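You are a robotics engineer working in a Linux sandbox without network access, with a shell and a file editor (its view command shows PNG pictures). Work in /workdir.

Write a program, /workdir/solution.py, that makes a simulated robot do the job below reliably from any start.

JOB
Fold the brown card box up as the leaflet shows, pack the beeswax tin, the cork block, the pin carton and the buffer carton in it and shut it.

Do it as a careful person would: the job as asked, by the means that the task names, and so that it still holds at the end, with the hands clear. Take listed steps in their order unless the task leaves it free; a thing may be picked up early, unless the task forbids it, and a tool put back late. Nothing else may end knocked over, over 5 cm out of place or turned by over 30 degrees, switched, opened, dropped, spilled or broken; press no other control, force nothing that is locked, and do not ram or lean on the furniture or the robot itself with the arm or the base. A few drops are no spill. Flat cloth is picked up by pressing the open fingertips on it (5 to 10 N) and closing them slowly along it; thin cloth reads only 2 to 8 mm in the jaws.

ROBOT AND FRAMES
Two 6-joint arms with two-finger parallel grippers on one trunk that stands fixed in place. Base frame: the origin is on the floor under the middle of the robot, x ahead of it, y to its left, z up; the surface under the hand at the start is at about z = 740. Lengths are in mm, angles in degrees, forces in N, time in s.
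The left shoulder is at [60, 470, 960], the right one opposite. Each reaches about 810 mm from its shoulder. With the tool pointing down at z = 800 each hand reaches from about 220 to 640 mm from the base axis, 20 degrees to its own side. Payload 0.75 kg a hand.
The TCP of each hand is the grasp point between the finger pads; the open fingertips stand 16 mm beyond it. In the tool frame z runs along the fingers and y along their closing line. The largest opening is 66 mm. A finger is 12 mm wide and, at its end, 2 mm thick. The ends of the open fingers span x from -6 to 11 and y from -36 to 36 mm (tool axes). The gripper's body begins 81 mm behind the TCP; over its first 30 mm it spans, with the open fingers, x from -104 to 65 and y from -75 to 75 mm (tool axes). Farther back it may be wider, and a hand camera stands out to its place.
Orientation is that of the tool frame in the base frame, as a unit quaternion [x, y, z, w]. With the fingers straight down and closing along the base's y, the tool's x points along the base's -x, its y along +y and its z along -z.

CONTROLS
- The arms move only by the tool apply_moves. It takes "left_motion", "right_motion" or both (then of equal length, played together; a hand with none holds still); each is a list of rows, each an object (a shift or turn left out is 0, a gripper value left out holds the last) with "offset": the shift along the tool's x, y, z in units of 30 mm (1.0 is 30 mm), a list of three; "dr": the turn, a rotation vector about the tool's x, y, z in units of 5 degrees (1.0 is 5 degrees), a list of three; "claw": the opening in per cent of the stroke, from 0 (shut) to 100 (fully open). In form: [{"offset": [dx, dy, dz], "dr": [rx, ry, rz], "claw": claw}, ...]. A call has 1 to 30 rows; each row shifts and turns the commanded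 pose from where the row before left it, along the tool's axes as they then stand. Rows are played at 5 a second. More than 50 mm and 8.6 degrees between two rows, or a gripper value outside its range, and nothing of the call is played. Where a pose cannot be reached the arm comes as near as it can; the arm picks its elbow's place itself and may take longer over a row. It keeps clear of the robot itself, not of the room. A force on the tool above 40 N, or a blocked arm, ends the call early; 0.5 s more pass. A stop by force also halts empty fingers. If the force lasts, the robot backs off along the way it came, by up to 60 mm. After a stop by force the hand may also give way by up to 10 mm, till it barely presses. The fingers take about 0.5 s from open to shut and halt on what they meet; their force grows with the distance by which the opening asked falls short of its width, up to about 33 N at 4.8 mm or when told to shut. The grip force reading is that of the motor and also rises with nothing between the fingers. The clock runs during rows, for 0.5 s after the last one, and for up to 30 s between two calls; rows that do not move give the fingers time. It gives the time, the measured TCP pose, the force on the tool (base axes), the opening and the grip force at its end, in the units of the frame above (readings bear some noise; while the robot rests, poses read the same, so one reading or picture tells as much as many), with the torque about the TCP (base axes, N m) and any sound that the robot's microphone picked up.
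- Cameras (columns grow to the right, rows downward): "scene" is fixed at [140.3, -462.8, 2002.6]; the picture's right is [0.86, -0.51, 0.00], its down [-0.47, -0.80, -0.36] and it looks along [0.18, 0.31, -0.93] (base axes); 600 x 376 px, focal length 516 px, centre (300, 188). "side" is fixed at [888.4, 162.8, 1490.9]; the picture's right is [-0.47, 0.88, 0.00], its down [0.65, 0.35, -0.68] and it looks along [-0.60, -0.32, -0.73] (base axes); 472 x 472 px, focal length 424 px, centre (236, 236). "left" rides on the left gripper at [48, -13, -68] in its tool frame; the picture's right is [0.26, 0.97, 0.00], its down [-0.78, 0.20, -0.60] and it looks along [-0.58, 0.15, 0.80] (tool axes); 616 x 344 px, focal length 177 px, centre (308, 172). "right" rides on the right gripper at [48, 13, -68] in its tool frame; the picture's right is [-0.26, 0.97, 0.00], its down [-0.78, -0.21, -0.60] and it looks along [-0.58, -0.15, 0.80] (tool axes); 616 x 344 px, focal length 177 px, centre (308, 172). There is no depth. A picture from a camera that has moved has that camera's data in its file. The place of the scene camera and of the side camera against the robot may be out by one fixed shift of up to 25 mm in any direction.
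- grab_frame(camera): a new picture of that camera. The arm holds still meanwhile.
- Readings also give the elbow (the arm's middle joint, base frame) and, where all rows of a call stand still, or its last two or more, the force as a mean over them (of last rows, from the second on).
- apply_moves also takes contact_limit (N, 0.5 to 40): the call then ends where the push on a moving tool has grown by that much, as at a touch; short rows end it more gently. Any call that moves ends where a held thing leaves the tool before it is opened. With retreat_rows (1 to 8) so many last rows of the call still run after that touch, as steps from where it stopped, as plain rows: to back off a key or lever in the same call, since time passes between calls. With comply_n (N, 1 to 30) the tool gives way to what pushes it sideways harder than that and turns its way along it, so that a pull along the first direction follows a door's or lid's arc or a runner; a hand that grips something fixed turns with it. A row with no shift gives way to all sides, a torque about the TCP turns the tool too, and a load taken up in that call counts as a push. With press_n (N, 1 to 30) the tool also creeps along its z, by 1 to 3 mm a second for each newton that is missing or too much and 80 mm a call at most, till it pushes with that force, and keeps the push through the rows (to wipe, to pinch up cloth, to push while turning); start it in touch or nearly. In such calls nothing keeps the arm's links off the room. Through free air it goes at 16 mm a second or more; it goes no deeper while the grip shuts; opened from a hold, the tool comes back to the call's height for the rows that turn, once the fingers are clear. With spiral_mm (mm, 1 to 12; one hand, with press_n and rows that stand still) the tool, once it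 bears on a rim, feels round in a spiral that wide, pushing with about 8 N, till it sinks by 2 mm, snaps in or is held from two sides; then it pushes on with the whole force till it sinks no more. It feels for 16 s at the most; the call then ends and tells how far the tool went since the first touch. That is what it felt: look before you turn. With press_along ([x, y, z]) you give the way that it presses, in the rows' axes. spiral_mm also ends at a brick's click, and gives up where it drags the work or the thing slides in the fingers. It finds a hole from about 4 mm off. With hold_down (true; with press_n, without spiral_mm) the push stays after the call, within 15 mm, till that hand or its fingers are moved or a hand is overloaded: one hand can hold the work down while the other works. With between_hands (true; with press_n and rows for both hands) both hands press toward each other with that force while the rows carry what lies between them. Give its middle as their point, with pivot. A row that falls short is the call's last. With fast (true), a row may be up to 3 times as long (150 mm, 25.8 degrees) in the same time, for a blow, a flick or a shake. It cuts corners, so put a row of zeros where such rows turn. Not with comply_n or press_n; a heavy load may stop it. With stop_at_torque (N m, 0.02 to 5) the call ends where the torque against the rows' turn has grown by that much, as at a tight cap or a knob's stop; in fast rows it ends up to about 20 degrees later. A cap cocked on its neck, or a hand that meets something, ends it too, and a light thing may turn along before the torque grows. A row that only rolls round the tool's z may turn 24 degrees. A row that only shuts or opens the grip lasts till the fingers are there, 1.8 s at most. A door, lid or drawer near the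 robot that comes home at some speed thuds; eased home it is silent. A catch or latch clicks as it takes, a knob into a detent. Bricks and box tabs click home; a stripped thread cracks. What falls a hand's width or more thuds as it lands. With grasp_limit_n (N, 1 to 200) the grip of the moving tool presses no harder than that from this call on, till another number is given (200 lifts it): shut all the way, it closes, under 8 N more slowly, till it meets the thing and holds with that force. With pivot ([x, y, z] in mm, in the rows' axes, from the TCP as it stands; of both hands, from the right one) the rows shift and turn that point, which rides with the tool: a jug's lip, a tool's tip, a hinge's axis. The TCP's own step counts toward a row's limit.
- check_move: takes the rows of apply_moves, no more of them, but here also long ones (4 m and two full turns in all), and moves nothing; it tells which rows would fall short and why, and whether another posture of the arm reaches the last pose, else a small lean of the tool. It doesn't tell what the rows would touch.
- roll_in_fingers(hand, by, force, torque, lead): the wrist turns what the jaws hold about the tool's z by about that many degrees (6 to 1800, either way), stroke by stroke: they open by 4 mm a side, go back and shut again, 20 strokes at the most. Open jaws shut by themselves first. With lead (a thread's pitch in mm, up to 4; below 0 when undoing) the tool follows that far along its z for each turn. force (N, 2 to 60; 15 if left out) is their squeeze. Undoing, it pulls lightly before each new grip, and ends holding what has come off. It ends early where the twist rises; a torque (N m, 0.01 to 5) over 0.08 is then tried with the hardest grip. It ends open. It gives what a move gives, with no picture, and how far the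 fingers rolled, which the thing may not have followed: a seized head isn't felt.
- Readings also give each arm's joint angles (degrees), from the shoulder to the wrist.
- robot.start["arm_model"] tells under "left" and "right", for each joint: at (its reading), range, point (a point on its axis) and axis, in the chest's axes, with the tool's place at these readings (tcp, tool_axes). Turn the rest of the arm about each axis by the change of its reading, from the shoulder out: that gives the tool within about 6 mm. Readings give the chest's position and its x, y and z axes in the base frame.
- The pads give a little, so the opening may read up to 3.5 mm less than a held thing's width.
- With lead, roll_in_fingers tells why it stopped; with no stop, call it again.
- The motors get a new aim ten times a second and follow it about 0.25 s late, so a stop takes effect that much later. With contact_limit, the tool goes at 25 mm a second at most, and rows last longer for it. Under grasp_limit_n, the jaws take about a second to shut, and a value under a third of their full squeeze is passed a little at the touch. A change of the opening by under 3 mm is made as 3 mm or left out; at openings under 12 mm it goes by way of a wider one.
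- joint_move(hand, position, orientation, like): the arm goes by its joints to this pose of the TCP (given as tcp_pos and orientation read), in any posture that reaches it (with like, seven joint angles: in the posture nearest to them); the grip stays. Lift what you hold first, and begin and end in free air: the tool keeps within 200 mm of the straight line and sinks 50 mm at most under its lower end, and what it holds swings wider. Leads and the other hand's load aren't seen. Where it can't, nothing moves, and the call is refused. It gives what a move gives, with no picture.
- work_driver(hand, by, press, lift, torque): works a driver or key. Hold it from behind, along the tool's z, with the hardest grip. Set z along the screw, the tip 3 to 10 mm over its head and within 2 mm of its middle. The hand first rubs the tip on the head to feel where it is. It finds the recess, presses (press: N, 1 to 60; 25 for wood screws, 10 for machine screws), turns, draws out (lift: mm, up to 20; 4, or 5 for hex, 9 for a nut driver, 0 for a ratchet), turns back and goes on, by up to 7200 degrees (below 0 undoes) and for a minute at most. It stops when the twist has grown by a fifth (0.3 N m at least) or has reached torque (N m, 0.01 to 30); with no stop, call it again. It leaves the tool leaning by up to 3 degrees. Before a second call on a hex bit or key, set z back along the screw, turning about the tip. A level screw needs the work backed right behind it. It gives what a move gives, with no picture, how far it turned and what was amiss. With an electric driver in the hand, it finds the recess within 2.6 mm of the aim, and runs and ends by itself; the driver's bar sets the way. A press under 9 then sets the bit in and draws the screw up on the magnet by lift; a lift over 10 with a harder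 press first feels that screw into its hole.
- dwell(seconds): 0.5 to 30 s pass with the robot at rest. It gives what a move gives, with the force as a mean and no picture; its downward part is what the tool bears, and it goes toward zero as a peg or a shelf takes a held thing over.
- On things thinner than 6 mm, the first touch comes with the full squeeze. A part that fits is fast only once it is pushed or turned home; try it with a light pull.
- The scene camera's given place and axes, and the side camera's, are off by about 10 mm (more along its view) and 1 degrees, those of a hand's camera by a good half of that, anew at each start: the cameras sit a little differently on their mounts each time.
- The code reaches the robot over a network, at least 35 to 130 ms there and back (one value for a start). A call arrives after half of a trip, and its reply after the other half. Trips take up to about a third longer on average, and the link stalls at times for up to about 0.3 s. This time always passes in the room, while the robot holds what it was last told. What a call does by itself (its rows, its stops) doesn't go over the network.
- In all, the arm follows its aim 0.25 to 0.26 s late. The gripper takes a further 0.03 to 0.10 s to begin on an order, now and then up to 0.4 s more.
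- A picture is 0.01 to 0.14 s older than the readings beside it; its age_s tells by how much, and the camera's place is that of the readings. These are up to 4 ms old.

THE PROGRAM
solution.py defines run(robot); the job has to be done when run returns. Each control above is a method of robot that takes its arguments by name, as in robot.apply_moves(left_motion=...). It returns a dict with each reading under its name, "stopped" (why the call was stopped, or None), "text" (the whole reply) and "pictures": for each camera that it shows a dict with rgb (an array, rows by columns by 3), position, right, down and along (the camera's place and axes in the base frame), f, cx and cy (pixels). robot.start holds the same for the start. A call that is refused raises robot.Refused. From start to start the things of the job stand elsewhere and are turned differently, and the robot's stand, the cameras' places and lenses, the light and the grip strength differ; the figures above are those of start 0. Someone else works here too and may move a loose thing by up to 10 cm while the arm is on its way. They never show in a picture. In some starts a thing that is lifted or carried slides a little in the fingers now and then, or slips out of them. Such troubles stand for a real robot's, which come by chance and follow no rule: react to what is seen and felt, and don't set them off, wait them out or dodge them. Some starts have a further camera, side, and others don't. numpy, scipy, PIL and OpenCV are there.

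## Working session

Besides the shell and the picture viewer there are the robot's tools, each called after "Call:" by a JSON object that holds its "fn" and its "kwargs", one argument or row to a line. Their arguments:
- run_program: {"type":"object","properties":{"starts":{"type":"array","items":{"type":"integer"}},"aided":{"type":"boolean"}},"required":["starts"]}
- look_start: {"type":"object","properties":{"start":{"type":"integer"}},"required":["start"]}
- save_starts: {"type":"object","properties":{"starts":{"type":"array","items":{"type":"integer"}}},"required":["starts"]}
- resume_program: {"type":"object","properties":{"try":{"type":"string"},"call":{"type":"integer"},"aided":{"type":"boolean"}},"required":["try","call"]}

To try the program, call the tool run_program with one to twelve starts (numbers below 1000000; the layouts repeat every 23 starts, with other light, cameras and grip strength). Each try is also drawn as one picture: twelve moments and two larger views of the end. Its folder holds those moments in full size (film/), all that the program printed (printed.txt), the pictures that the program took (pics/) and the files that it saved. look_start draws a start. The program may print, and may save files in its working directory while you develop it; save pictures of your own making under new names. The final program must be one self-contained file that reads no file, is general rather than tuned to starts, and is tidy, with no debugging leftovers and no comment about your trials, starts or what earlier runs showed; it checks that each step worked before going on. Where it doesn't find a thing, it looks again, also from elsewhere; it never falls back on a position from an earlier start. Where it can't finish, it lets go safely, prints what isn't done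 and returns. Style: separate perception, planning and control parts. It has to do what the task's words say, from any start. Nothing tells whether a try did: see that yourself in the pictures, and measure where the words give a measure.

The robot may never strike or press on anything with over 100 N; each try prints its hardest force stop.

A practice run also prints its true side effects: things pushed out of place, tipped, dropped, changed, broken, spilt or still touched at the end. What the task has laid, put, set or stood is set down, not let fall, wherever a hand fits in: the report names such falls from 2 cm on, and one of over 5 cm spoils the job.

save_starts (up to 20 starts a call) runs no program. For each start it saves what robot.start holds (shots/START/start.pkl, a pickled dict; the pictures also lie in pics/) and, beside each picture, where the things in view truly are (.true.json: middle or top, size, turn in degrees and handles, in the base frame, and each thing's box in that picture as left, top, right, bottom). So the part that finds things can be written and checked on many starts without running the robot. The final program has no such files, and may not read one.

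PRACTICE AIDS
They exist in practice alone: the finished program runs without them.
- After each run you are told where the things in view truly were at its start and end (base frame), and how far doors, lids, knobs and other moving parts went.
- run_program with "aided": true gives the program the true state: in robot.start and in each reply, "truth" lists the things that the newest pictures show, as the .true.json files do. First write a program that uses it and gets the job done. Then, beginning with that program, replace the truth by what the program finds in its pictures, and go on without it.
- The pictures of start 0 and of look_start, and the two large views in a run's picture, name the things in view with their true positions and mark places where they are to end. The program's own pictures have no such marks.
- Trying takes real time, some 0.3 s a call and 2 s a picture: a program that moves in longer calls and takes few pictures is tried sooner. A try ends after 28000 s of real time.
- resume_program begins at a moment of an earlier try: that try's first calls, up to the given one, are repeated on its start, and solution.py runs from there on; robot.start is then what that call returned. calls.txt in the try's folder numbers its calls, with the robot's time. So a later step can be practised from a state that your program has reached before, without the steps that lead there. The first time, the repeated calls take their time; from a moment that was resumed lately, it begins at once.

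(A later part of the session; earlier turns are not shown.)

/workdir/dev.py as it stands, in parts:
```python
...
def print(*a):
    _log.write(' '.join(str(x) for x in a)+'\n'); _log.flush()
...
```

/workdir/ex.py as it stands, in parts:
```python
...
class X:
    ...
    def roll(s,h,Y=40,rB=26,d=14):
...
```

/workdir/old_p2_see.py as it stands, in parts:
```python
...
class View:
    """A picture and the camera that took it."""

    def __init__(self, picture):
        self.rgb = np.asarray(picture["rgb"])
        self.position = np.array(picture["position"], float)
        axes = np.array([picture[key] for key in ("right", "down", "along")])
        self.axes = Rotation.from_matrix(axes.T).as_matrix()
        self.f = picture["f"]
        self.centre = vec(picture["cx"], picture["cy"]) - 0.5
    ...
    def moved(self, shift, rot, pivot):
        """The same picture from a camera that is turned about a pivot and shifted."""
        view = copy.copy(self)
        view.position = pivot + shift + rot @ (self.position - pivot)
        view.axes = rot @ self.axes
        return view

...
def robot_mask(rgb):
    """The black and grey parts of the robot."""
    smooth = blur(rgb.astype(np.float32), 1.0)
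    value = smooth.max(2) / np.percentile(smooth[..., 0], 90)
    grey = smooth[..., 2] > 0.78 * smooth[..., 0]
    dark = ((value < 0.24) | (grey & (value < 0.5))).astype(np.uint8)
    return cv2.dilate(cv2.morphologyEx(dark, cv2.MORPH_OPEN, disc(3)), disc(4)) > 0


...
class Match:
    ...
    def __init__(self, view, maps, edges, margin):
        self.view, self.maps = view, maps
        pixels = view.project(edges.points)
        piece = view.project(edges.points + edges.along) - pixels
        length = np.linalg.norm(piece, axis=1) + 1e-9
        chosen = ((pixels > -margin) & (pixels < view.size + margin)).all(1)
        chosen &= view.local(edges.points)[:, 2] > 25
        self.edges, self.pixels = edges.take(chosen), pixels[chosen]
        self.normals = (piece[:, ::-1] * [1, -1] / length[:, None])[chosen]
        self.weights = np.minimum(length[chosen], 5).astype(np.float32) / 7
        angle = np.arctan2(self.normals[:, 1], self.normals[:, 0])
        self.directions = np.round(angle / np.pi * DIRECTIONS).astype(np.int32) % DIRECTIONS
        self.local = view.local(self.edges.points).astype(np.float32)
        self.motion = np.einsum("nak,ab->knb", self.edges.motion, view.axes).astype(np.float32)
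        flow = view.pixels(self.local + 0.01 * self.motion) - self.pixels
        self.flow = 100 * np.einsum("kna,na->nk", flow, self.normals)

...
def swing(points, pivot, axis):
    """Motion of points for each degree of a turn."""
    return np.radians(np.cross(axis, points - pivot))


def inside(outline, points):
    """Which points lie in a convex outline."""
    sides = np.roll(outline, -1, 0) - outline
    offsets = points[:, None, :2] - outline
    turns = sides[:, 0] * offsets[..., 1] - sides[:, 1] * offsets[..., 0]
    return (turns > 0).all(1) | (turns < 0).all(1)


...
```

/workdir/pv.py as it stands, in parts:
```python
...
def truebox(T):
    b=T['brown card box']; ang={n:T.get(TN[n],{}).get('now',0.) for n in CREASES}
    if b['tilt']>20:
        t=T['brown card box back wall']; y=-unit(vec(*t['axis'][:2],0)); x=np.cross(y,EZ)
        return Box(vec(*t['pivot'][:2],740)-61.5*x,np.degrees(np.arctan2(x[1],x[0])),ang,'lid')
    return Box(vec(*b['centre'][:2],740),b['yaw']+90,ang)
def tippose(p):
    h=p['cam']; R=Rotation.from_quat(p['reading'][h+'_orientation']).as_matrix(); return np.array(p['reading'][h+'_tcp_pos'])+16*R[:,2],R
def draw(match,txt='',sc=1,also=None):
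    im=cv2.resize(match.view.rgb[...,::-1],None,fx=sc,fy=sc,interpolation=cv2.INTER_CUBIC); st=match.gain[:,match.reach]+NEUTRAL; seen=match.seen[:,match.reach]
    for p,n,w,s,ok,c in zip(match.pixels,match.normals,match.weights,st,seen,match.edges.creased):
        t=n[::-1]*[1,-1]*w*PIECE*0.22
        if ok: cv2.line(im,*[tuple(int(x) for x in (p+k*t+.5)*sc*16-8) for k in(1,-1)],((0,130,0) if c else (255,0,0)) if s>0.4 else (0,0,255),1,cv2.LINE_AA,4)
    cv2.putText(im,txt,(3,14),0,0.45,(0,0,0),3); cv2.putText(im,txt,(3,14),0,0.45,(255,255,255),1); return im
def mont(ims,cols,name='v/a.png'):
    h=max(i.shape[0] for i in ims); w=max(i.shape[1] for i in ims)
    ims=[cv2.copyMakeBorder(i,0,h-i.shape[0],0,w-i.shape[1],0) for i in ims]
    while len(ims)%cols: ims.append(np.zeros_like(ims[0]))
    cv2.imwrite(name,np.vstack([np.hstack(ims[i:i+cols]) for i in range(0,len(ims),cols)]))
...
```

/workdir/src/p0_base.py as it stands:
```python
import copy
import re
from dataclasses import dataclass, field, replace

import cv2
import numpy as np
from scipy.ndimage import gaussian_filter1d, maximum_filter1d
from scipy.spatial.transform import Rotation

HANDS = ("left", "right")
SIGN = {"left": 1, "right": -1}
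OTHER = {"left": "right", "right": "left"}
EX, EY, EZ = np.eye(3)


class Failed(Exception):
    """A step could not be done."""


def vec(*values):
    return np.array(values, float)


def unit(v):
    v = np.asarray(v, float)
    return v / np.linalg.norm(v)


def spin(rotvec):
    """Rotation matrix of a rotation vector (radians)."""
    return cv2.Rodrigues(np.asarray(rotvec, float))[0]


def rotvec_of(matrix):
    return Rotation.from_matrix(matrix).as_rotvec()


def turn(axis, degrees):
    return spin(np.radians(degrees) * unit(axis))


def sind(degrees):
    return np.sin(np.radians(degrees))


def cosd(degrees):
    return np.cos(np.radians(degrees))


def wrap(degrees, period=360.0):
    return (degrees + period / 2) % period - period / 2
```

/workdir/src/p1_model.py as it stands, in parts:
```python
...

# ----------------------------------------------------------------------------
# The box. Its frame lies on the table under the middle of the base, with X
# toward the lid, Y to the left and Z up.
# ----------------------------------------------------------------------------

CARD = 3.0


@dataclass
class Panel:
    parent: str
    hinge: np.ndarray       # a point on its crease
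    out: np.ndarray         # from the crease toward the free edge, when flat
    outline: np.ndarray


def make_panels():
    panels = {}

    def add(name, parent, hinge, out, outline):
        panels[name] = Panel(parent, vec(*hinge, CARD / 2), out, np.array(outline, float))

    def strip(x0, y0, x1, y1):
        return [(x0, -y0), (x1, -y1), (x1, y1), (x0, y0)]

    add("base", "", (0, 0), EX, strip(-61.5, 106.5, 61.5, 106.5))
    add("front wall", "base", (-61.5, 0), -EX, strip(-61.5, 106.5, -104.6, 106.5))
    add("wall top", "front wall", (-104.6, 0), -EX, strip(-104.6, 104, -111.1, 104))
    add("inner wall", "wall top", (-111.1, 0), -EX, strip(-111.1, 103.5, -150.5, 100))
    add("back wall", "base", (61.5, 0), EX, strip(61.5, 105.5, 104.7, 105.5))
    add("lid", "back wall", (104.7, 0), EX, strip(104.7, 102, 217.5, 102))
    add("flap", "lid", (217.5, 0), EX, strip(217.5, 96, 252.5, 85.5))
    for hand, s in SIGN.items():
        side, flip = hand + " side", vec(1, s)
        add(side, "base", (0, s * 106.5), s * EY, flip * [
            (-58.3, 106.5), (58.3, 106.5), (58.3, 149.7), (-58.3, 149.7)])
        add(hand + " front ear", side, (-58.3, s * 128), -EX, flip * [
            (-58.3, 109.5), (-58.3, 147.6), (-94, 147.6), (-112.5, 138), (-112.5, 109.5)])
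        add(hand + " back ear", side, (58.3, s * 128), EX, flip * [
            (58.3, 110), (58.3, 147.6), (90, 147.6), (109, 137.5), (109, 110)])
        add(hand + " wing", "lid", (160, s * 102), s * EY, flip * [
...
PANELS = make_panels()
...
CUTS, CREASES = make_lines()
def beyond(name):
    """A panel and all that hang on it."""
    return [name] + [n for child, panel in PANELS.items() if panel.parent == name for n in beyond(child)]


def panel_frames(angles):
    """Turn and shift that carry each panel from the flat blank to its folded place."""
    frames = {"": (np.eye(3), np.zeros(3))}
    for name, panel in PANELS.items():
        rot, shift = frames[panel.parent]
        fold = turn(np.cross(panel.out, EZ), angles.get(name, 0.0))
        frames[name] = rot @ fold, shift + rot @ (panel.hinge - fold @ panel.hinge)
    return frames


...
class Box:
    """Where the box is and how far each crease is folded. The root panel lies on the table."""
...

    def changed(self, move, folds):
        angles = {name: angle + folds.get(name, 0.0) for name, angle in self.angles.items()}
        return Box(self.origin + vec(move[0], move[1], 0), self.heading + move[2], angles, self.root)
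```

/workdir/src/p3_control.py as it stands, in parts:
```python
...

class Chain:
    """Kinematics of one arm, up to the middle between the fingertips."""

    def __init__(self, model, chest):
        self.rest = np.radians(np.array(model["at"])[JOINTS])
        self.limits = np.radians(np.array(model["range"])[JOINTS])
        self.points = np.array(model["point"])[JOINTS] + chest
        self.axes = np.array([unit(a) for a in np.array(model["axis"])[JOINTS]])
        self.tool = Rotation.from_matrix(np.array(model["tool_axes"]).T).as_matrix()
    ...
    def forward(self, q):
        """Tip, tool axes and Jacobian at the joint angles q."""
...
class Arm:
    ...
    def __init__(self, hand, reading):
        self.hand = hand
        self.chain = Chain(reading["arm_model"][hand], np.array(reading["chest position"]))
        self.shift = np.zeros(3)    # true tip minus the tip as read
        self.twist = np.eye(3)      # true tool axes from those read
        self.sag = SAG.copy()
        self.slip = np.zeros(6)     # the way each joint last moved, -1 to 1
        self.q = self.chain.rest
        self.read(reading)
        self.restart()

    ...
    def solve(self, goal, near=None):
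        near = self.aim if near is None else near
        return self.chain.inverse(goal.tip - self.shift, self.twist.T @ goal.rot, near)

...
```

View /workdir/v/a.png

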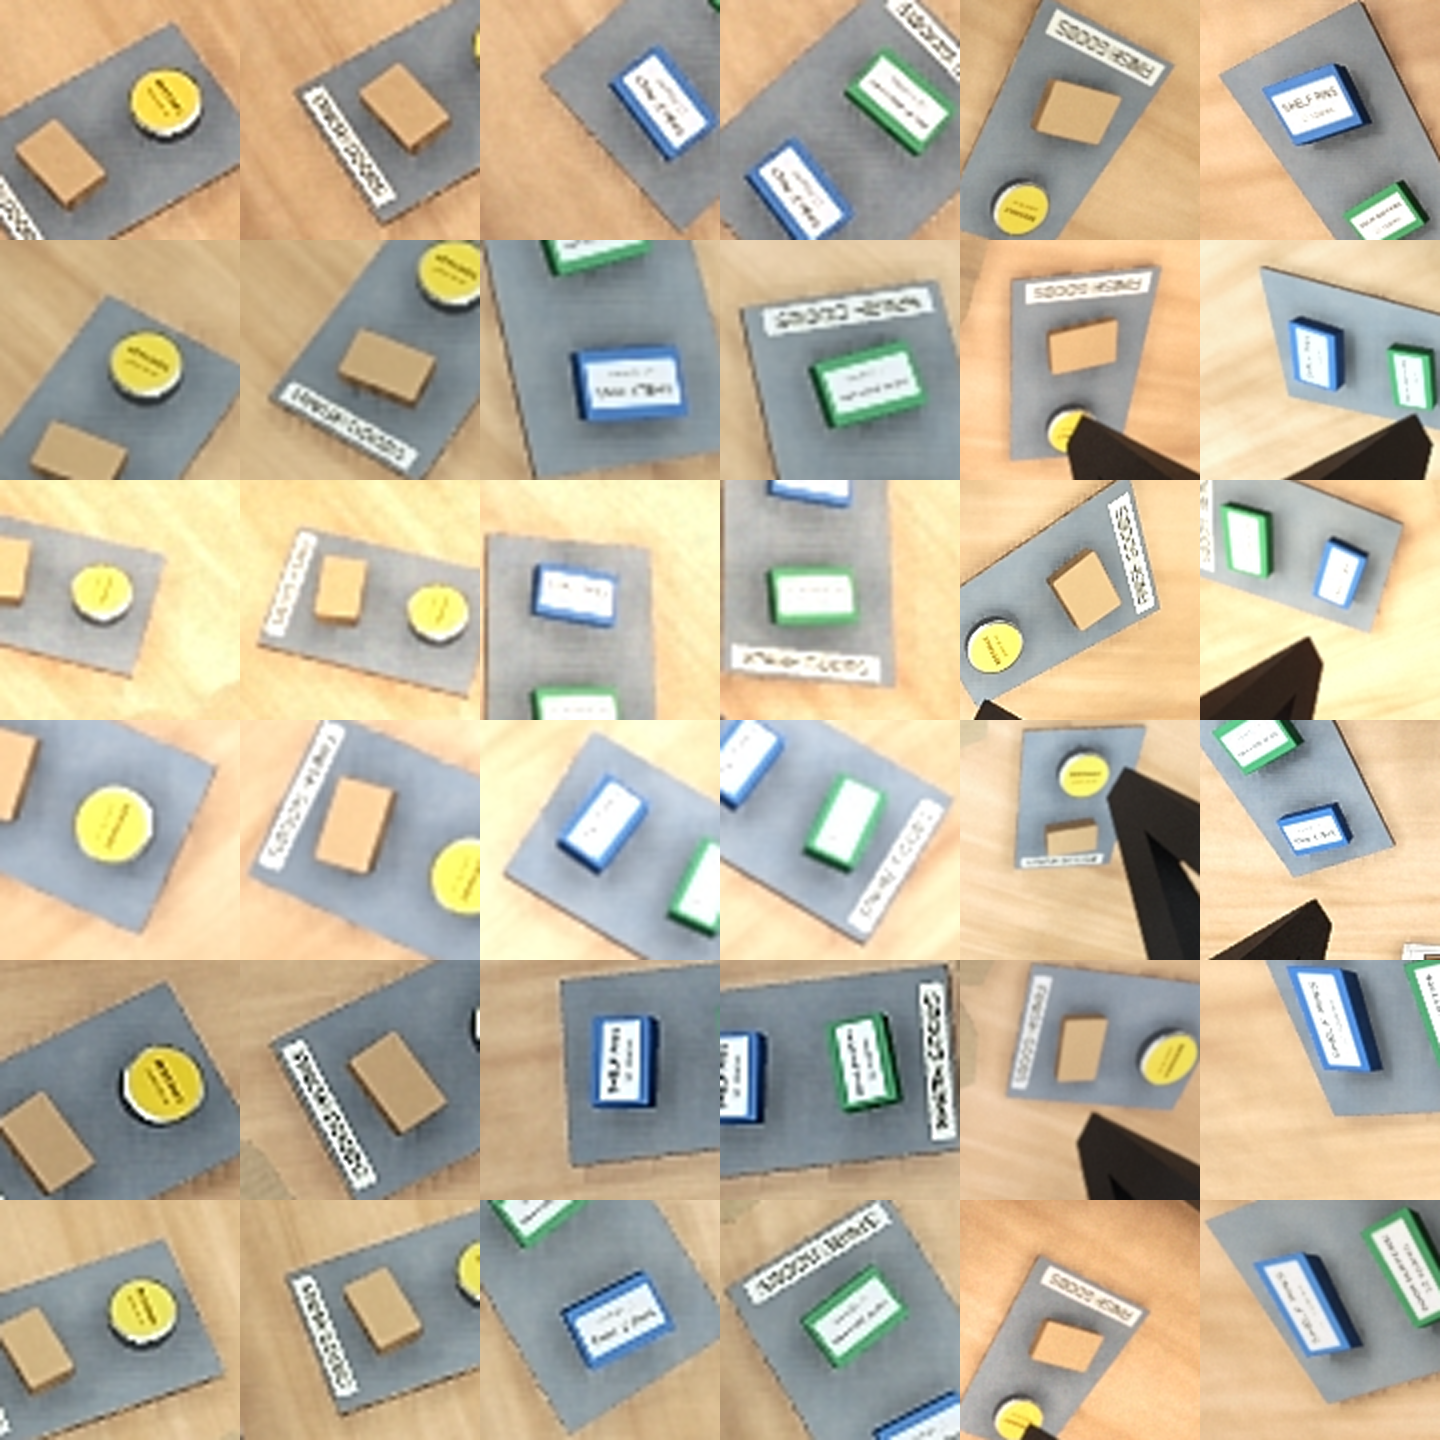

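```bash
cd /workdir && python - <<'E'
m=open('src/p1_model.py').read()
c=open('src/p3_control.py').read()
chain=c[c.index('class Chain:'):c.index('@dataclass\nclass Goal')]
m=m[:m.index('    def changed(self')].rstrip()+'\n'
m=m.replace('CARD = 3.0\n','TABLE = 740.0\nCARD = 3.0\n')
m+='''

# ----------------------------------------------------------------------------
# The goods and the arms
# ----------------------------------------------------------------------------

BOARD = 9.0         # thickness of the boards that the goods lie on
ITEM_HEIGHT = 18.0
TIP = 16.0          # fingertips beyond the TCP
STROKE = 66.0       # largest opening
JOINTS = [0, 1, 3, 4, 5, 6]


def rectangle(length, width):
    return np.array([(-1, -1), (1, -1), (1, 1), (-1, 1)]) * vec(length, width) / 2


def circle(diameter):
    return np.array([(cosd(a), sind(a)) for a in range(0, 360, 20)]) * diameter / 2


@dataclass
class Item:
    hand: str
    colour: str
    width: float            # between the fingers
    outline: np.ndarray
    label: np.ndarray = None

    @property
    def round(self):
        return len(self.outline) > 4


ITEMS = {"beeswax tin": Item("left", "yellow", 51, circle(51), circle(45)),
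         "cork block": Item("left", "brown", 36, rectangle(56, 36)),
         "pin carton": Item("right", "blue", 36, rectangle(56, 36), rectangle(46, 25)),
         "buffer carton": Item("right", "green", 36, rectangle(56, 36), rectangle(46, 25))}


'''+chain.rstrip()+'\n'
open('src/p1_model.py','w').write(m)
E
cat > src/p2_see.py <<'E'
from p1_model import *

# ----------------------------------------------------------------------------
# Perception: pictures
# ----------------------------------------------------------------------------

NEUTRAL = 0.25      # edge strength that speaks neither for nor against a fit
PIECE = 14.0        # pixels of an edge that are judged together


def blur(image, sigma):
    return cv2.GaussianBlur(image, (0, 0), sigma)


def disc(radius):
    return cv2.getStructuringElement(cv2.MORPH_ELLIPSE, (2 * radius + 1, 2 * radius + 1))


def large_parts(mask, least):
    _, labels, stats, _ = cv2.connectedComponentsWithStats(mask.astype(np.uint8))
    return (stats[labels, cv2.CC_STAT_AREA] >= least) & (labels > 0)


class View:
    """A picture and the camera that took it."""

    def __init__(self, picture):
        self.rgb = np.asarray(picture["rgb"])
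        self.position = np.array(picture["position"], float)
        axes = np.array([picture[key] for key in ("right", "down", "along")])
        self.axes = Rotation.from_matrix(axes.T).as_matrix()
        self.f = picture["f"]
        self.centre = vec(picture["cx"], picture["cy"]) - 0.5
        self.size = np.array(self.rgb.shape[1::-1])
        self.planes = colour_planes(self.rgb)

    def moved(self, shift, rot, pivot):
        """The same picture from a camera that is turned about a pivot and shifted."""
        view = copy.copy(self)
        view.position = pivot + shift + rot @ (self.position - pivot)
        view.axes = rot @ self.axes
        return view

    def local(self, points):
        return (points - self.position) @ self.axes

    def pixels(self, local):
        return self.centre + self.f * local[..., :2] / np.maximum(local[..., 2:], 5)

    def project(self, points):
        return self.pixels(self.local(points))

    def from_above(self, centre, half, z, cell):
        """Points of a level rectangle, their colours, and where those show no robot."""
        xs, ys = (np.arange(c - h, c + h, cell) for c, h in zip(centre, half))
        points = np.stack(np.meshgrid(xs, ys, [z]), -1)[:, :, 0]
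        pixels = self.project(points).astype(np.float32)
        colours = cv2.remap(self.rgb, pixels, None, cv2.INTER_LINEAR).astype(np.float32)
        return points, colours, cv2.remap(self.planes[..., 3], pixels, None, cv2.INTER_LINEAR) > 0.5


def robot_mask(rgb):
    """The black and grey parts of the robot."""
    smooth = blur(rgb.astype(np.float32), 1.0)
    value = smooth.max(2) / np.percentile(smooth[..., 0], 90)
    grey = smooth[..., 2] > 0.78 * smooth[..., 0]
    dark = ((value < 0.24) | (grey & (value < 0.46))).astype(np.uint8)
    core = cv2.morphologyEx(dark, cv2.MORPH_OPEN, disc(3))
    robot = large_parts(core, 900).astype(np.uint8)
    for _ in range(4):
        robot = cv2.dilate(robot, disc(2)) & dark
    return cv2.dilate(robot, disc(2)) > 0


def colour_planes(rgb):
    """Lightness, a tint that is lower on card than on wood, warmth, and what is not robot."""
    red, green, blue = cv2.split(np.log(blur(rgb.astype(np.float32), 0.5) + 10))
    free = ~robot_mask(rgb)
    return np.dstack([(red + green + blue) / 3, red - 1.7 * green + 0.7 * blue, red - blue,
                      free.astype(np.float32)])


def finger_corner(rgb, near, toward):
    """The pixel of a dark fingertip that lies farthest in a direction."""
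    u, v = np.round(near).astype(int) - 30
    patch = cv2.resize(rgb[v:v + 60, u:u + 60, 0], None, fx=4, fy=4, interpolation=cv2.INTER_CUBIC)
    dark = patch <= np.percentile(patch, [5, 70]).mean()
    _, labels, stats, _ = cv2.connectedComponentsWithStats(dark.astype(np.uint8))
    pixels = np.argwhere(labels == 1 + stats[1:, cv2.CC_STAT_AREA].argmax())[:, ::-1]
    return (pixels[(pixels @ toward).argmax()] + 0.5) / 4 - 0.5 + [u, v]


def colour_masks(colours):
    """Where a picture of the table shows each colour, after the wood's usual one."""
    red, green, blue = cv2.split(np.log(blur(colours, 0.7) + 10))
    warmth, greenness = red - blue, green - red
    wooden = (warmth > 0.15) & (red > 4.4)
    wood = np.median(warmth[wooden]) if wooden.any() else 0.5
    masks = {"yellow": (green - blue > wood + 0.25) & (greenness > -0.25),
             "blue": (warmth < -0.35) & (blue - green > 0.1),
             "green": (greenness > 0.22) & (green - blue > 0.08)}
    masks["brown"] = (warmth > 0.55 * wood) & ~masks["yellow"]
    masks["white"] = (warmth < 0.5 * wood) & (green > np.percentile(green, 80) - 0.12)
    return masks


def obstacles(view):
    """Points on the rims of what stands on the table besides the card."""
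    points, colours, free = view.from_above((470, -50), (270, 400), TABLE + BOARD / 2, 3.0)
    other = (~colour_masks(colours)["brown"] & free).astype(np.uint8)
    other = large_parts(cv2.morphologyEx(other, cv2.MORPH_OPEN, disc(2)), 250).astype(np.uint8)
    return points[other > cv2.erode(other, disc(1))]


def item_guesses(view, item, centre, half):
    """Likely places and headings of an item, by its colour and shape; the best first."""
    cell = 2.0
    points, colours, free = view.from_above(centre, half, TABLE + BOARD + ITEM_HEIGHT, cell)
    masks = colour_masks(colours)
    coloured = (masks[item.colour] & free).astype(np.float32)
    around = np.where(free, coloured, 0.5 * (item.colour == "brown")).astype(np.float32)
    filling = (masks["white"] & free).astype(np.float32)
    grid = cell * np.stack(np.meshgrid(*2 * [np.arange(-25, 26)]), -1).reshape(-1, 2)
    headings, scores = np.arange(0, 10 if item.round else 180, 10), []

    def share(mask, region):
        return cv2.filter2D(mask, -1, (region / region.sum()).reshape(51, 51), borderType=cv2.BORDER_REPLICATE)

    for heading in headings:
        local = grid @ turn(EZ, heading)[:2, :2]
        top, near, far = (inside(item.outline + m * np.sign(item.outline) * (0.7 if item.round else 1), local)
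                          for m in (0, 6, 13))
        if item.colour in ("blue", "green"):
            label = inside(item.label, local)
            score = 0.8 * share(coloured, top & ~label) + 0.2 * share(filling, label)
        else:
            score = share(coloured, top)
        scores.append(score - share(around, far & ~near))
    best, heading = np.max(scores, 0), headings[np.argmax(scores, 0)]
    peaks = np.argwhere((best == cv2.dilate(best, disc(10))) & (best > 0.25))
    peaks = sorted(map(tuple, peaks), key=lambda p: -best[p])[:3]
    return [vec(*points[p][:2], heading[p]) for p in peaks]


# ----------------------------------------------------------------------------
# Perception: fitting the edges of a model to pictures
# ----------------------------------------------------------------------------

@dataclass
class Edges:
    """Pieces of the edges of a model, and how the unknowns move them."""
    points: np.ndarray
    along: np.ndarray
    creased: np.ndarray     # a crease in flat card, which shows as a dark band
    parts: np.ndarray
    motion: np.ndarray = None   # by piece, axis and unknown

    @classmethod
    def of_lines(cls, lines, view):
        """Cut lines (start, end, creased, part) into pieces."""
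        starts, ends, creased, parts = map(np.array, zip(*lines))
        distance = np.linalg.norm((starts + ends) / 2 - view.position, axis=1)
        length = np.minimum(PIECE * distance / view.f, 25)
        counts = (np.linalg.norm(ends - starts, axis=1) / length).astype(int) + 1
        line = np.repeat(np.arange(len(lines)), counts)
        along = ((ends - starts) / counts[:, None])[line]
        steps = np.concatenate([np.arange(count) + 0.5 for count in counts])
        return cls(starts[line] + steps[:, None] * along, along, creased[line], parts[line])

    def take(self, chosen):
        return Edges(*(values[chosen] for values in vars(self).values()))


def swing(points, pivot, axis):
    """Motion of points for each degree of a turn."""
    return np.radians(np.cross(axis, points - pivot))


def slides(points, pivot):
    """Motion of points with a thing's x, y and heading."""
    return [np.tile(EX, (len(points), 1)), np.tile(EY, (len(points), 1)), swing(points, pivot, EZ)]


def inside(outline, points):
    """Which points lie in a convex outline."""
    sides = np.roll(outline, -1, 0) - outline
    offsets = points[:, None, :2] - outline
    turns = sides[:, 0] * offsets[..., 1] - sides[:, 1] * offsets[..., 0]
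    return (turns > 0).all(1) | (turns < 0).all(1)


def unhidden(edges, frames, view):
    """Which pieces no panel of the box hides."""
    seen = np.ones(len(edges.points), bool)
    for name, (rot, shift) in frames.items():
        local, eye = (edges.points - shift) @ rot, (view.position - shift) @ rot
        height, eye_height = local[:, 2] - CARD / 2, eye[2] - CARD / 2
        behind = (height * np.sign(eye_height) < -1.2) & (edges.parts != name)
        share = (height / (height - eye_height + 1e-9))[behind, None]
        seen[behind] &= ~inside(PANELS[name].outline, local[behind] + share * (eye - local[behind]))
    return seen


def box_edges(box, view):
    """Visible edges of the box, moved by its x, y and heading and by each crease."""
    frames = box.frames()
    eyes = {name: (view.position - shift) @ rot for name, (rot, shift) in frames.items()}
    lines = []

    def add(name, start, end, creased=False):
        rot, shift = frames[name]
        lines.append((rot @ start + shift, rot @ end + shift, creased, name))

    for name, start, end, outward in CUTS:
        facing = (eyes[name][:2] - start) @ outward > 0
        for z, in_view in ((CARD, eyes[name][2] > CARD), (0, eyes[name][2] < 0)):
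            if in_view or facing:
                add(name, np.append(start, z), np.append(end, z))
    for name, (start, end) in CREASES.items():
        panel, angle = PANELS[name], box.angles[name]
        corner = CARD / 2 * (EZ + np.tan(np.radians(min(angle, 110) / 2)) * panel.out)
        side = 1 if min(eyes[name][2], eyes[panel.parent][2]) > CARD else -0.7
        add(name, start + side * corner, end + side * corner, angle < 15)
    edges = Edges.of_lines(lines, view)
    motion = slides(edges.points, box.origin)
    for name in CREASES:
        (rot, shift), panel = frames[name], PANELS[name]
        carried = np.isin(edges.parts, beyond(name)) - float(box.root in beyond(name))
        motion.append(carried[:, None] * swing(edges.points, rot @ panel.hinge + shift, rot @ panel.axis))
    return replace(edges, motion=np.stack(motion, -1)).take(unhidden(edges, frames, view))


def item_edges(name, place, box, view):
    """Visible edges of an item, moved by its x, y, heading and the height of its top."""
    item, rot, top = ITEMS[name], turn(EZ, place[2]), place[[0, 1, 3]]
    lines = []
    for outline in (item.outline, item.label):
        corners = np.insert(outline, 2, 0, axis=1) @ rot.T + top if outline is not None else []
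        for start, end in zip(corners, np.roll(corners, -1, 0)):
            lines.append((start, end, False, name))
            if outline is item.outline and (view.position - start) @ np.cross(end - start, EZ) > 0:
                lines.append((start - ITEM_HEIGHT * EZ, end - ITEM_HEIGHT * EZ, False, name))
    edges = Edges.of_lines(lines, view)
    motion = slides(edges.points, top) + [np.tile(EZ, (len(edges.points), 1))]
    return replace(edges, motion=np.stack(motion, -1)).take(unhidden(edges, box.frames(), view))


def smooth(profiles, sigma, order=0):
    return gaussian_filter1d(profiles, sigma, axis=1, order=order, mode="nearest")


def step_strength(light, tint, warmth):
    """How much of a sharp edge there is along each profile (0 to 1)."""
    trust = np.clip(np.exp(light) / 130, 0, 1)
    slope = np.sqrt(np.gradient(light, axis=1) ** 2 + (6 * trust * smooth(tint, 1.3, 1)) ** 2
                    + (0.7 * trust * smooth(warmth, 0.8, 1)) ** 2)
    around = smooth(slope, 4)
    peak = np.maximum(slope - 0.85 * around, 0)
    return peak / (peak + 0.008 + 0.35 * around)


def band_strength(light, tint, widths):
    """How much of a soft dark band of a given width there is along each profile."""
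    depth = np.zeros_like(light)
    sigmas = vec(1.2, 2.0, 3.2)
    nearest = np.abs(np.log(sigmas / widths[:, None])).argmin(1)
    for i, sigma in enumerate(sigmas):
        level = smooth((light - 1.5 * tint)[nearest == i], 0.6 * sigma)
        away = int(2.2 * sigma + 0.5)
        sides = np.roll(level, away, 1) - level, np.roll(level, -away, 1) - level
        depth[nearest == i] = np.maximum(np.minimum(*sides) + 0.3 * np.maximum(*sides), 0)
    return depth ** 2 / (depth ** 2 + 0.045 ** 2)


def profiles(view, edges, reach):
    """For each piece in view: part, weight, motion across itself, and what lies across it."""
    pixels = view.project(edges.points)
    chosen = ((pixels > -reach / 2) & (pixels < view.size + reach / 2)).all(1)
    chosen &= view.local(edges.points)[:, 2] > 25
    chosen[0] = True
    edges, pixels = edges.take(chosen), pixels[chosen]
    local = view.local(edges.points)
    piece = view.project(edges.points + edges.along / 2) - view.project(edges.points - edges.along / 2)
    length = np.linalg.norm(piece, axis=1, keepdims=True) + 1e-9
    normals = piece[:, ::-1] * [1, -1] / length
    moved = view.pixels(local + 0.01 * edges.motion.transpose(2, 0, 1) @ view.axes)
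    flow = 100 * np.einsum("kna,na->nk", moved - pixels, normals)

    stretch = np.linspace(-0.44, 0.44, 9)[:, None] * (piece / length * np.clip(length, 7, 2 * PIECE))[:, None]
    across = np.arange(-reach - 8, reach + 9)[:, None] * normals[:, None]
    grid = (pixels[:, None, None] + stretch[:, :, None] + across[:, None]).astype(np.float32)
    strips = cv2.remap(view.planes, grid.reshape(-1, grid.shape[2], 2), None, cv2.INTER_LINEAR)
    light, tint, warmth, free = np.moveaxis(strips.reshape(*grid.shape[:3], 4).mean(1), -1, 0)
    bands = band_strength(light, tint, 1.5 * view.f / np.maximum(local[:, 2], 25))
    strength = np.where(edges.creased[:, None], bands, step_strength(light, tint, warmth))
    seen = smooth(free, 1.0) > 0.99
    return edges.parts, np.minimum(length[:, 0] / PIECE, 1.3), flow, (strength * seen)[:, 8:-8], seen[:, 8:-8]


class Match:
    """The edges of a model laid over pictures, with what these show across each piece."""

    def __init__(self, scenes, reach):
        self.scenes, self.reach = scenes, reach
        self.parts, self.weights, self.flow, self.strength, self.seen = map(
            np.concatenate, zip(*(profiles(view, edges, reach) for view, edges in scenes)))
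        self.gain = (maximum_filter1d(self.strength, 2, axis=1) - NEUTRAL) * self.seen

    def read(self, table, offsets):
        columns = np.clip(offsets + self.reach + 0.5, 0, 2 * self.reach).astype(np.int32)
        return table.ravel()[columns + np.arange(len(table)) * table.shape[1]]

    def pull(self, sigma):
        """For each place on a profile: where the edge near it lies, and how sure that is."""
        peaks = self.strength ** 3
        mass = smooth(peaks, sigma) + 1e-9
        places = smooth(peaks * np.arange(-self.reach, self.reach + 1), sigma) / mass
        return places, mass / (mass + 0.06 / sigma)

    def search(self, start, sigmas, tries, rng):
        """Values of the unknowns, in units of their doubt, that fit best; the best first."""
        _, spans, ways = np.linalg.svd(self.flow * np.sqrt(self.weights)[:, None], full_matrices=False)
        ways = ways[:max(3, np.count_nonzero(spans > 1))].T
        flow, prior = self.flow @ ways, start @ ways
        pairs = (flow[:, :, None] * flow[:, None]).reshape(len(flow), -1)
        steps = 1.2 * rng.standard_normal((tries, len(prior))) - prior
        steps[0] = 0
        for sigma in sigmas:
            places, certainty = self.pull(sigma)
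            for _ in range(3):
                offsets = steps @ flow.T
                weights = self.read(certainty, offsets) * self.weights / (sigma ** 2 + 1)
                known = (weights @ pairs).reshape(-1, len(prior), len(prior)) + np.eye(len(prior))
                wanted = (weights * self.read(places, offsets)) @ flow - prior
                steps = np.linalg.solve(known, wanted[..., None])[..., 0]
            worth = self.read(self.gain, steps @ flow.T) @ self.weights - 0.5 * ((steps + prior) ** 2).sum(1)
            steps = steps[np.argsort(-worth)[:max(len(steps) // 2, 1)]]
        best = steps[:1]
        for step in steps:
            if len(best) < 4 and np.abs((best - step) @ flow.T).max(1).min() > 5:
                best = np.vstack([best, step])
        return (best + prior) @ ways.T

    def worth(self):
        return self.gain[:, self.reach] @ self.weights

    def known(self):
        """Information that the pictures give about the unknowns."""
        weights = self.pull(1.0)[1][:, self.reach] * self.weights / 4
        return self.flow.T @ (self.flow * weights[:, None])

    def support(self, parts=None):
        """Mean edge strength on some parts, and the number of their pieces in view."""
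        weights = self.weights * self.seen[:, self.reach]
        if parts is not None:
            weights = weights * np.isin(self.parts, parts)
        return weights @ self.gain[:, self.reach] / (weights.sum() + 1e-6) + NEUTRAL, weights.sum()


# ----------------------------------------------------------------------------
# Perception: one estimate of the cameras, the arms' true angles and the things
# ----------------------------------------------------------------------------

JOINT_DOUBT = vec(1.0, 0.6, 0.6, 2.5, 1.8, 2.5)
HAND_MOUNT_DOUBT = vec(4, 4, 8, 0.5, 0.5, 0.5)
SCENE_MOUNT_DOUBT = vec(15, 15, 25, 1, 1, 1)
SLACK_DOUBT = vec(0.9, 0.9, 0.9, 0.3, 0.3, 0.3)     # of a hand's pose, anew in each picture
FINGER_CORNER = vec(7.6, 33.8, 0.3)                 # of an open finger, from between the tips


class Belief:
    """Named groups of unknowns: their expected values, and the covariance of all."""

    def __init__(self, sizes, root):
        ends = np.cumsum(list(sizes.values()))
        self.slots = {name: np.arange(end - size, end) for (name, size), end in zip(sizes.items(), ends)}
        self.mean, self.cov, self.root = np.zeros(ends[-1]), 1e-4 * np.eye(ends[-1]), root

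    def __getitem__(self, name):
        return self.mean[self.slots[name]]

    def shifted(self, step=0.0):
        other = copy.copy(self)
        other.mean, other.cov = self.mean + step, self.cov.copy()
        return other

    def set(self, name, mean, doubt):
        slots = self.slots[name]
        self.cov[slots] = self.cov[:, slots] = 0
        self.mean[slots], self.cov[slots, slots] = mean, np.square(doubt)

    def loosen(self, name, doubt):
        self.cov[self.slots[name], self.slots[name]] += np.square(doubt)

    def slopes(self, function):
        """Change of function(belief) with each unknown."""
        steps = 1e-3 * np.eye(len(self.mean))
        return 1e3 * (np.array([function(self.shifted(step)) for step in steps]) - function(self)).T

    def measure(self, function, seen, doubt):
        """Take in a measured value of function(belief), unless it is far from the expected one."""
        slopes, miss = self.slopes(function), seen - function(self)
        inverse = np.linalg.inv(slopes @ self.cov @ slopes.T + doubt ** 2 * np.eye(len(miss)))
        if miss @ inverse @ miss < 25:
            gain = self.cov @ slopes.T @ inverse
            self.mean, self.cov = self.mean + gain @ miss, self.cov - gain @ slopes @ self.cov

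    @property
    def box(self):
        x, y, heading = self["box"]
        return Box(vec(x, y, TABLE), heading, {name: self[name][0] for name in CREASES}, self.root)


def first_belief():
    cameras = {"scene mount": SCENE_MOUNT_DOUBT}
    for hand in HANDS:
        cameras.update({hand + " joints": JOINT_DOUBT, hand + " mount": HAND_MOUNT_DOUBT,
                        hand + " slack": SLACK_DOUBT})
    belief = Belief({**dict.fromkeys(cameras, 6), "box": 3, **dict.fromkeys(CREASES, 1),
                     **dict.fromkeys(ITEMS, 4)}, "base")
    for name, doubt in cameras.items():
        belief.set(name, 0, doubt)
    return belief


class Shot:
    """A picture, with the joint angles at which a hand's camera took it."""

    def __init__(self, camera, picture, chain=None, q=None):
        self.camera, self.given, self.chain, self.q = camera, View(picture), chain, q
        self.read = chain.forward(q) if chain else None
        self.slopes = None

    def mounted(self, belief):
        view, mount = self.given, belief[self.camera + " mount"]
        return view.moved(view.axes @ mount[:3], spin(view.axes @ np.radians(mount[3:])), view.position)

    def view(self, belief):
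        """The picture with the camera where it is believed to have been."""
        if not self.chain:
            return self.mounted(belief)
        tip, rot, _ = self.chain.forward(self.q + np.radians(belief[self.camera + " joints"]))
        slack = belief[self.camera + " slack"]
        return self.mounted(belief).moved(tip - self.read[0] + slack[:3],
                                          spin(np.radians(slack[3:])) @ rot @ self.read[1].T, self.read[0])

    def scene(self, belief, things):
        """The view, and the edges of the things with their motion against it for all unknowns."""
        view, box, found = self.view(belief), belief.box, []
        if self.slopes is None:
            self.slopes = belief.slopes(
                lambda b: (lambda v: np.r_[v.position, rotvec_of(v.axes @ view.axes.T)])(self.view(b)))
        for thing in things:
            edges = box_edges(box, view) if thing == "box" else item_edges(thing, belief[thing], box, view)
            names = ["box", *CREASES] if thing == "box" else [thing]
            motion = -self.slopes[:3] - np.cross(self.slopes[3:].T, (edges.points - view.position)[:, None]).swapaxes(1, 2)
            motion[..., np.concatenate([belief.slots[name] for name in names])] = edges.motion
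            found.append(vars(replace(edges, motion=motion)).values())
        return view, Edges(*map(np.concatenate, zip(*found)))

    def finger_corners(self, belief):
        tip, rot, _ = self.read
        corners = FINGER_CORNER * [(1, -SIGN[self.camera], 1), (1, SIGN[self.camera], 1)]
        return self.mounted(belief).project(tip + corners @ rot.T).ravel()

    def find_finger_corners(self, belief):
        ways = np.array([(1, -1), (-0.2, -1)]) * [SIGN[self.camera], 1]
        expected = self.finger_corners(belief).reshape(2, 2)
        return np.concatenate([finger_corner(self.given.rgb, near, way) for near, way in zip(expected, ways)])


@dataclass
class Fit:
    belief: Belief
    worth: float
    match: Match


def fit_edges(prior, shots, things, tries=400, reach=60):
    """The belief that is left when the edges of the things are fitted to the shots."""
    prior, rng = prior.shifted(), np.random.default_rng(0)
    for hand in HANDS:
        prior.set(hand + " slack", 0, SLACK_DOUBT)
    root = np.linalg.cholesky(prior.cov + 1e-6 * np.eye(len(prior.mean)))

    def match_at(units, reach):
        scenes = [shot.scene(prior.shifted(root @ units), things) for shot in shots]
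        return Match([(view, replace(edges, motion=edges.motion @ root)) for view, edges in scenes], reach)

    fits, none = [], np.zeros(len(root))
    for units in match_at(none, reach).search(none, (7, 4.5, 3, 2, 1.2), tries, rng):
        for near, sigmas in ((16, (3, 2, 1.2)), (8, (1.5, 1.0))):
            units = match_at(units, near).search(units, sigmas, 1, rng)[0]
        match = match_at(units, 4)
        fits.append(Fit(prior.shifted(root @ units), match.worth() - 0.5 * units @ units, match))
    best = max(fits, key=lambda fit: fit.worth)
    best.belief.cov = root @ np.linalg.solve(best.match.known() + np.eye(len(root)), root.T)
    return best


def best_fit(priors, shots, things, **options):
    return max((fit_edges(prior, shots, things, **options) for prior in priors), key=lambda fit: fit.worth)


def find_box(belief, shots, centre, half):
    """Look for the box, folded as believed, anywhere in a range of x, y and heading."""
    ranked, rng = [], np.random.default_rng(0)
    steps = vec(50, 50, 12)
    for place in itertools.product(*(c + s * np.arange(-(h // s), h // s + 1) for c, h, s in zip(centre, half, steps))):
        guess = belief.shifted()
        guess.mean[guess.slots["box"]] = place
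        root = np.eye(len(guess.mean))[:, guess.slots["box"]] * steps / 2

        def match_at(units, reach):
            scenes = [shot.scene(guess.shifted(root @ units), ["box"]) for shot in shots]
            return Match([(view, replace(edges, motion=edges.motion @ root)) for view, edges in scenes], reach)

        units = match_at(np.zeros(3), 30).search(np.zeros(3), (4, 2.5, 1.5), 60, rng)[0]
        guess.set("box", place + units * steps / 2, (6, 6, 2))
        ranked.append((match_at(np.zeros(3), 4).worth(), guess))
    ranked.sort(key=lambda entry: -entry[0])
    return best_fit([guess for _, guess in ranked[:6]], shots, ["box"], tries=100)


def find_item(belief, shots, name, centre, half):
    """Look for an item anywhere in a range of x and y. Gives None if nothing is like it."""
    priors = []
    for shot in shots:
        for place in item_guesses(shot.view(belief), ITEMS[name], centre, half):
            priors.append(belief.shifted())
            priors[-1].set(name, [*place, TABLE + BOARD + ITEM_HEIGHT], (3, 3, 0.1 if ITEMS[name].round else 6, 2))
    return fit_edges(priors[0], shots, [name], tries=100, reach=24) if priors else None
E
python - <<'E'
import re
m=open('/workdir/src/p1_model.py').read()
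if 'def axis' not in m:
    m=m.replace('''    outline: np.ndarray


def make_panels''','''    outline: np.ndarray

    def __post_init__(self):
        self.axis = np.cross(self.out, EZ)


def make_panels''').replace('turn(np.cross(panel.out, EZ), angles','turn(panel.axis, angles')
open('/workdir/src/p1_model.py','w').write(m)
b=open('/workdir/src/p0_base.py').read()
if 'itertools' not in b: open('/workdir/src/p0_base.py','w').write(b.replace('import re\n','import itertools\nimport re\n'))
p=open('/workdir/pv.py').read()
a=p.index('def draw'); z=p.index('def mont')
p=p[:a]+'''def draw(match,txt='',sc=1):
    ims=[]
    for view,edges in match.scenes:
        im=cv2.resize(view.rgb[...,::-1],None,fx=sc,fy=sc,interpolation=cv2.INTER_CUBIC)
        px=view.project(edges.points); ch=((px>-2)&(px<view.size+2)).all(1)&(view.local(edges.points)[:,2]>25); ch[0]=True
        _,_,_,st,seen=profiles(view,edges,4); e=edges.take(ch)
        for p,a,s,ok,c in zip(e.points,e.along,st[:,3:5].max(1),seen[:,4],e.creased):
            if ok: cv2.line(im,*[tuple(int(x) for x in (view.project(p+k*a*.25)+.5)*sc*16-8) for k in(1,-1)],((0,130,0) if c else (255,0,0)) if s>0.4 else (0,0,255),1,cv2.LINE_AA,4)
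        cv2.putText(im,txt,(3,14),0,0.45,(0,0,0),3); cv2.putText(im,txt,(3,14),0,0.45,(255,255,255),1); ims.append(im)
    return ims
_m=pickle.load(open('/workdir/shots/0/start.pkl','rb'))
CH={h:Chain(_m['arm_model'][h],np.array(_m['chest position'])) for h in HANDS}
def mkshot(p):
    h=p['cam']
    if h not in HANDS: return Shot(h,p['pic'])
    tip,R=tippose(p); return Shot(h,p['pic'],CH[h],CH[h].inverse(tip,R,np.radians(np.array(p['reading'][h+'_joint angles'])[JOINTS]))[0])
'''+p[z:]
open('/workdir/pv.py','w').write(p)
E
cat > t1.py <<'E'
from pv import *
ims=[]
for s in (0,2,6,10,16,21):
    P=pickle.load(open('runs/068_start%s/pics.pkl'%s,'rb')); T=P[0]['truth']; tb=truebox(T); tv=vec(*tb.origin[:2],tb.heading)
    b=first_belief(); sc=mkshot(P[0]); t=time.time()
    f=find_box(b,[sc],(330,-70,0),(100,100,36)); print(s,'scene',f.belief['box']-tv,'%.0f %.2f %.0f'%(f.worth,*f.match.support()),'%.1fs'%(time.time()-t)); b=f.belief
    S=[mkshot(p) for p in P[3:]]
    for h in HANDS:
        ss=[x for x,p in zip(S,P[3:]) if x.camera==h and p['reading'][h+'_grip_width']>65.5][:3]
        b.measure(ss[0].finger_corners,np.median([x.find_finger_corners(b) for x in ss],0),1.2)
    for i in range(0,len(S)-1,2):
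        t=time.time(); f=fit_edges(b,S[i:i+2],['box']); b=f.belief
        if i in(0,2,4,8,18): print('  ',i,b['box']-tv,b['left joints'],b['right joints'],'%.0f %.2f %.0f'%(f.worth,*f.match.support()),'%.1fs'%(time.time()-t))
    for n in ITEMS:
        f=find_item(b,[sc],n,(430,SIGN[ITEMS[n].hand]*310),(190,220))
        if f is None: print(n,None); continue
        print('  ',n,f.belief[n][:2]-T[n]['centre'][:2],'%.0f %.0f'%(wrap(f.belief[n][2]-T[n]['yaw'],180),f.belief[n][3]),'%.2f %.0f'%f.match.support())
    v=sc.view(b); im=draw(fit_edges(b,[sc],['box']).match)[0]
    for u in v.project(obstacles(v)): cv2.circle(im,tuple(u.astype(int)),0,(255,0,255))
    ims.append(im)
mont(ims,3)
E
python t1.py
```

```text
0 scene [30.2 -5.5  0. ] 49 0.68 116 2.5s
   0 [15.7 -1.4  0. ] [-0.7  0.5  0.2 -1.3 -0.4 -0.6] [-1.6  0.  -0.2  1.8 -0.2 -0.5] 72 0.73 164 0.1s
   2 [ 7.6  0.8 -0.3] [-0.5  0.3  0.  -1.   0.7 -0.7] [-1.8  0.3 -0.3  2.6  0.6 -0.6] 120 0.66 298 0.1s
   4 [ 0.8  0.3 -0.4] [-0.2  0.3 -0.2 -0.7  1.3 -0.5] [-1.4  0.2 -0.6  2.8  1.6 -0.1] 81 0.67 204 0.1s
   8 [-1.8  0.5 -0.4] [ 0.   0.1 -0.1 -0.7  1.5 -0.2] [-1.2  0.1 -0.6  2.8  1.9  0.2] 94 0.61 264 0.1s
   18 [-3.5  1.4 -0.4] [ 0.1  0.   0.1 -0.8  1.5 -0.1] [-0.9  0.1 -0.5  2.8  1.9  0.3] 138 0.66 344 0.1s
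   beeswax tin [-6.2 -3.1] 88 767 0.51 9
   cork block [-3.7 -3.5] -0 767 0.66 7
   pin carton [-1.9  1.4] -3 767 0.69 13
   buffer carton [-2.1  1.8] 3 767 0.74 12
2 scene [  5.2 -12.9  -0.6] 56 0.67 133 2.3s
   0 [ 4.6 -8.7  0. ] [ 0.6  0.3  0.1 -0.7 -1.6 -0.3] [-0.1  0.1  0.1 -2.1 -0.2  1.6] 73 0.71 163 0.1s
   2 [ 5.2 -6.9  0.2] [ 0.3  0.4 -0.1 -0.3 -1.3 -0.3] [ 0.4  0.1  0.1 -2.6 -0.6  1.8] 103 0.61 294 0.1s
   4 [ 2.9 -4.   0.2] [ 0.5  0.2 -0.3 -0.6 -0.7 -0. ] [ 0.6  0.1  0.2 -2.4 -0.7  2.1] 66 0.63 179 0.1s
   8 [ 2.7 -2.9  0.1] [ 0.3  0.2 -0.4 -0.4 -0.4 -0.4] [ 0.7  0.1  0.  -2.4 -0.7  2.4] 89 0.58 269 0.1s
   18 [ 0.8 -0.9  0.2] [ 0.1  0.2 -0.2 -0.2 -0.1 -0.6] [ 1.   0.2 -0.1 -2.4 -0.7  2.6] 76 0.71 164 0.1s
   beeswax tin [-1.8 -4.6] 77 767 0.54 9
   cork block [-0.7 -4.7] -1 767 0.69 7
   pin carton [0.5 1.5] 1 767 0.71 12
   buffer carton [ 1.  -0.4] 1 767 0.72 13
6 scene [-12.8  17.6  -0.5] 27 0.62 73 2.4s
   0 [-8.3  7.9 -0.1] [ 0.2 -0.5 -0.1  0.5  1.6 -3.7] [ 0.9  0.5  0.3 -2.6  0.8  0.2] 70 0.71 164 0.1s
   2 [-7.6  3.2 -0.4] [ 0.1 -0.4 -0.1  1.2  0.8 -4.1] [ 1.2  0.4  0.2 -3.3  1.7  0.9] 98 0.64 261 0.1s
   4 [-6.9 -1.4 -0.3] [ 0.4 -0.5  0.2  1.2  0.  -3.8] [ 1.1  0.3  0.  -3.6  2.4  1. ] 78 0.65 203 0.1s
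   8 [-6.5 -1.9 -0.3] [ 0.4 -0.5  0.3  1.2 -0.2 -3.9] [ 1.   0.2  0.  -3.6  2.4  0.9] 79 0.65 199 0.1s
   18 [-6.  -3.5 -0.3] [ 0.4 -0.2  0.   1.2 -0.3 -3.9] [ 0.7  0.3  0.1 -3.6  2.5  0.6] 108 0.60 308 0.1s
beeswax tin None
   cork block [-5.8 -8.5] 5 767 0.63 6
   pin carton [-8.5 -3.1] -1 767 0.71 11
   buffer carton [-7.6 -1.8] -2 767 0.76 11
10 scene [ 7.7 -6.7 -0.2] 37 0.64 94 2.3s
   0 [ 4.5 -4.8 -0.5] [-0.5  0.4  0.3 -0.4  0.8 -0.8] [ 0.   0.   0.1 -2.3  0.7 -3.6] 72 0.70 168 0.1s
   2 [ 0.7 -3.  -0.4] [-1.   0.4  0.2 -0.   1.5 -1.3] [ 0.3  0.1  0.3 -2.4  1.  -3.4] 104 0.66 263 0.1s
   4 [-4.2 -1.2 -0.1] [-0.9  0.3 -0.1  0.4  2.5 -0.9] [ 0.8  0.2 -0.  -2.3  1.5 -3.1] 75 0.63 207 0.1s
   8 [-4.8 -1.1  0.2] [-0.8  0.3 -0.2  0.4  2.7 -0.5] [ 0.8  0.3 -0.1 -2.3  1.5 -3.5] 77 0.58 236 0.1s
   18 [-7.7 -0.6  0.3] [-0.6  0.3 -0.1  0.5  2.7 -0.3] [ 1.2  0.1  0.1 -2.3  1.4 -3.2] 116 0.63 307 0.1s
   beeswax tin [-8.9 -2.2] 64 767 0.58 11
   cork block [-9.1 -1.5] -3 767 0.73 8
   pin carton [-7.1  4.9] -2 767 0.70 11
   buffer carton [-7.3  3.6] -4 767 0.74 11
16 scene [-0.8 17.5 -1.2] 53 0.72 114 2.3s
   0 [-1.3 10.9 -0.6] [ 0.2  0.1  0.1 -3.9  0.8 -3.6] [ 0.9  0.6  0.3 -1.6 -0.3  1.7] 67 0.71 156 0.1s
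   2 [ 0.7  7.8 -0.6] [ 0.8  0.2  0.2 -4.5  0.3 -3.2] [ 0.9  0.4  0.1 -1.9  0.1  1.9] 108 0.60 310 0.1s
   4 [-2.3  4.2 -0.4] [ 1.2  0.1  0.4 -4.4  0.1 -2.8] [ 1.2  0.3 -0.2 -2.3  1.   2.2] 69 0.64 183 0.1s
   8 [-3.7  2.9 -0. ] [ 1.5  0.1  0.4 -4.5  0.1 -2.1] [ 1.1  0.3 -0.4 -2.3  1.3  1.7] 82 0.59 243 0.1s
   18 [-5.   1.3  0.1] [ 1.7  0.2  0.2 -4.6  0.1 -1.7] [ 0.9  0.3 -0.3 -2.2  1.5  1.2] 116 0.61 330 0.1s
   beeswax tin [-4.6 -0.2] -16 767 0.53 11
   cork block [-2.7 -0. ] -3 767 0.77 7
   pin carton [-7.7  2.8] -2 767 0.72 12
   buffer carton [-6.   2.2] -3 767 0.75 12
21 scene [ 7.9  2.4 -0.8] 41 0.70 92 2.3s
   0 [ 5.   1.5 -1.2] [-0.5 -0.5 -0.2  1.1  0.4 -0.8] [-0.2 -0.  -0.   0.7  0.3 -3.1] 73 0.69 170 0.1s
   2 [ 2.9 -0.1 -0.8] [-0.8 -0.6 -0.1  1.6  0.7 -0.8] [-0.6  0.   0.1  0.9  0.2 -4. ] 102 0.64 269 0.1s
   4 [ 1.   1.4 -0.8] [-0.4 -0.7 -0.2  1.4  1.1 -0.3] [-0.5  0.   0.1  1.2  0.3 -3.9] 94 0.64 243 0.1s
   8 [ 0.7  0.7 -0.6] [-0.3 -0.7 -0.1  1.4  0.9  0. ] [-0.8  0.   0.2  1.4  0.2 -4.4] 79 0.57 253 0.1s
   18 [-1.4 -0.7 -0.4] [-0.1 -0.4 -0.2  1.7  0.7  0.2] [-0.7 -0.2  0.6  1.4  0.1 -4.6] 118 0.62 326 0.1s
   beeswax tin [-3.2 -7.1] 87 767 0.51 9
   cork block [-0.5 -7.6] -1 767 0.65 7
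   pin carton [-2.9  0.1] 1 767 0.75 13
   buffer carton [-3.3 -0.6] 1 767 0.76 12
```

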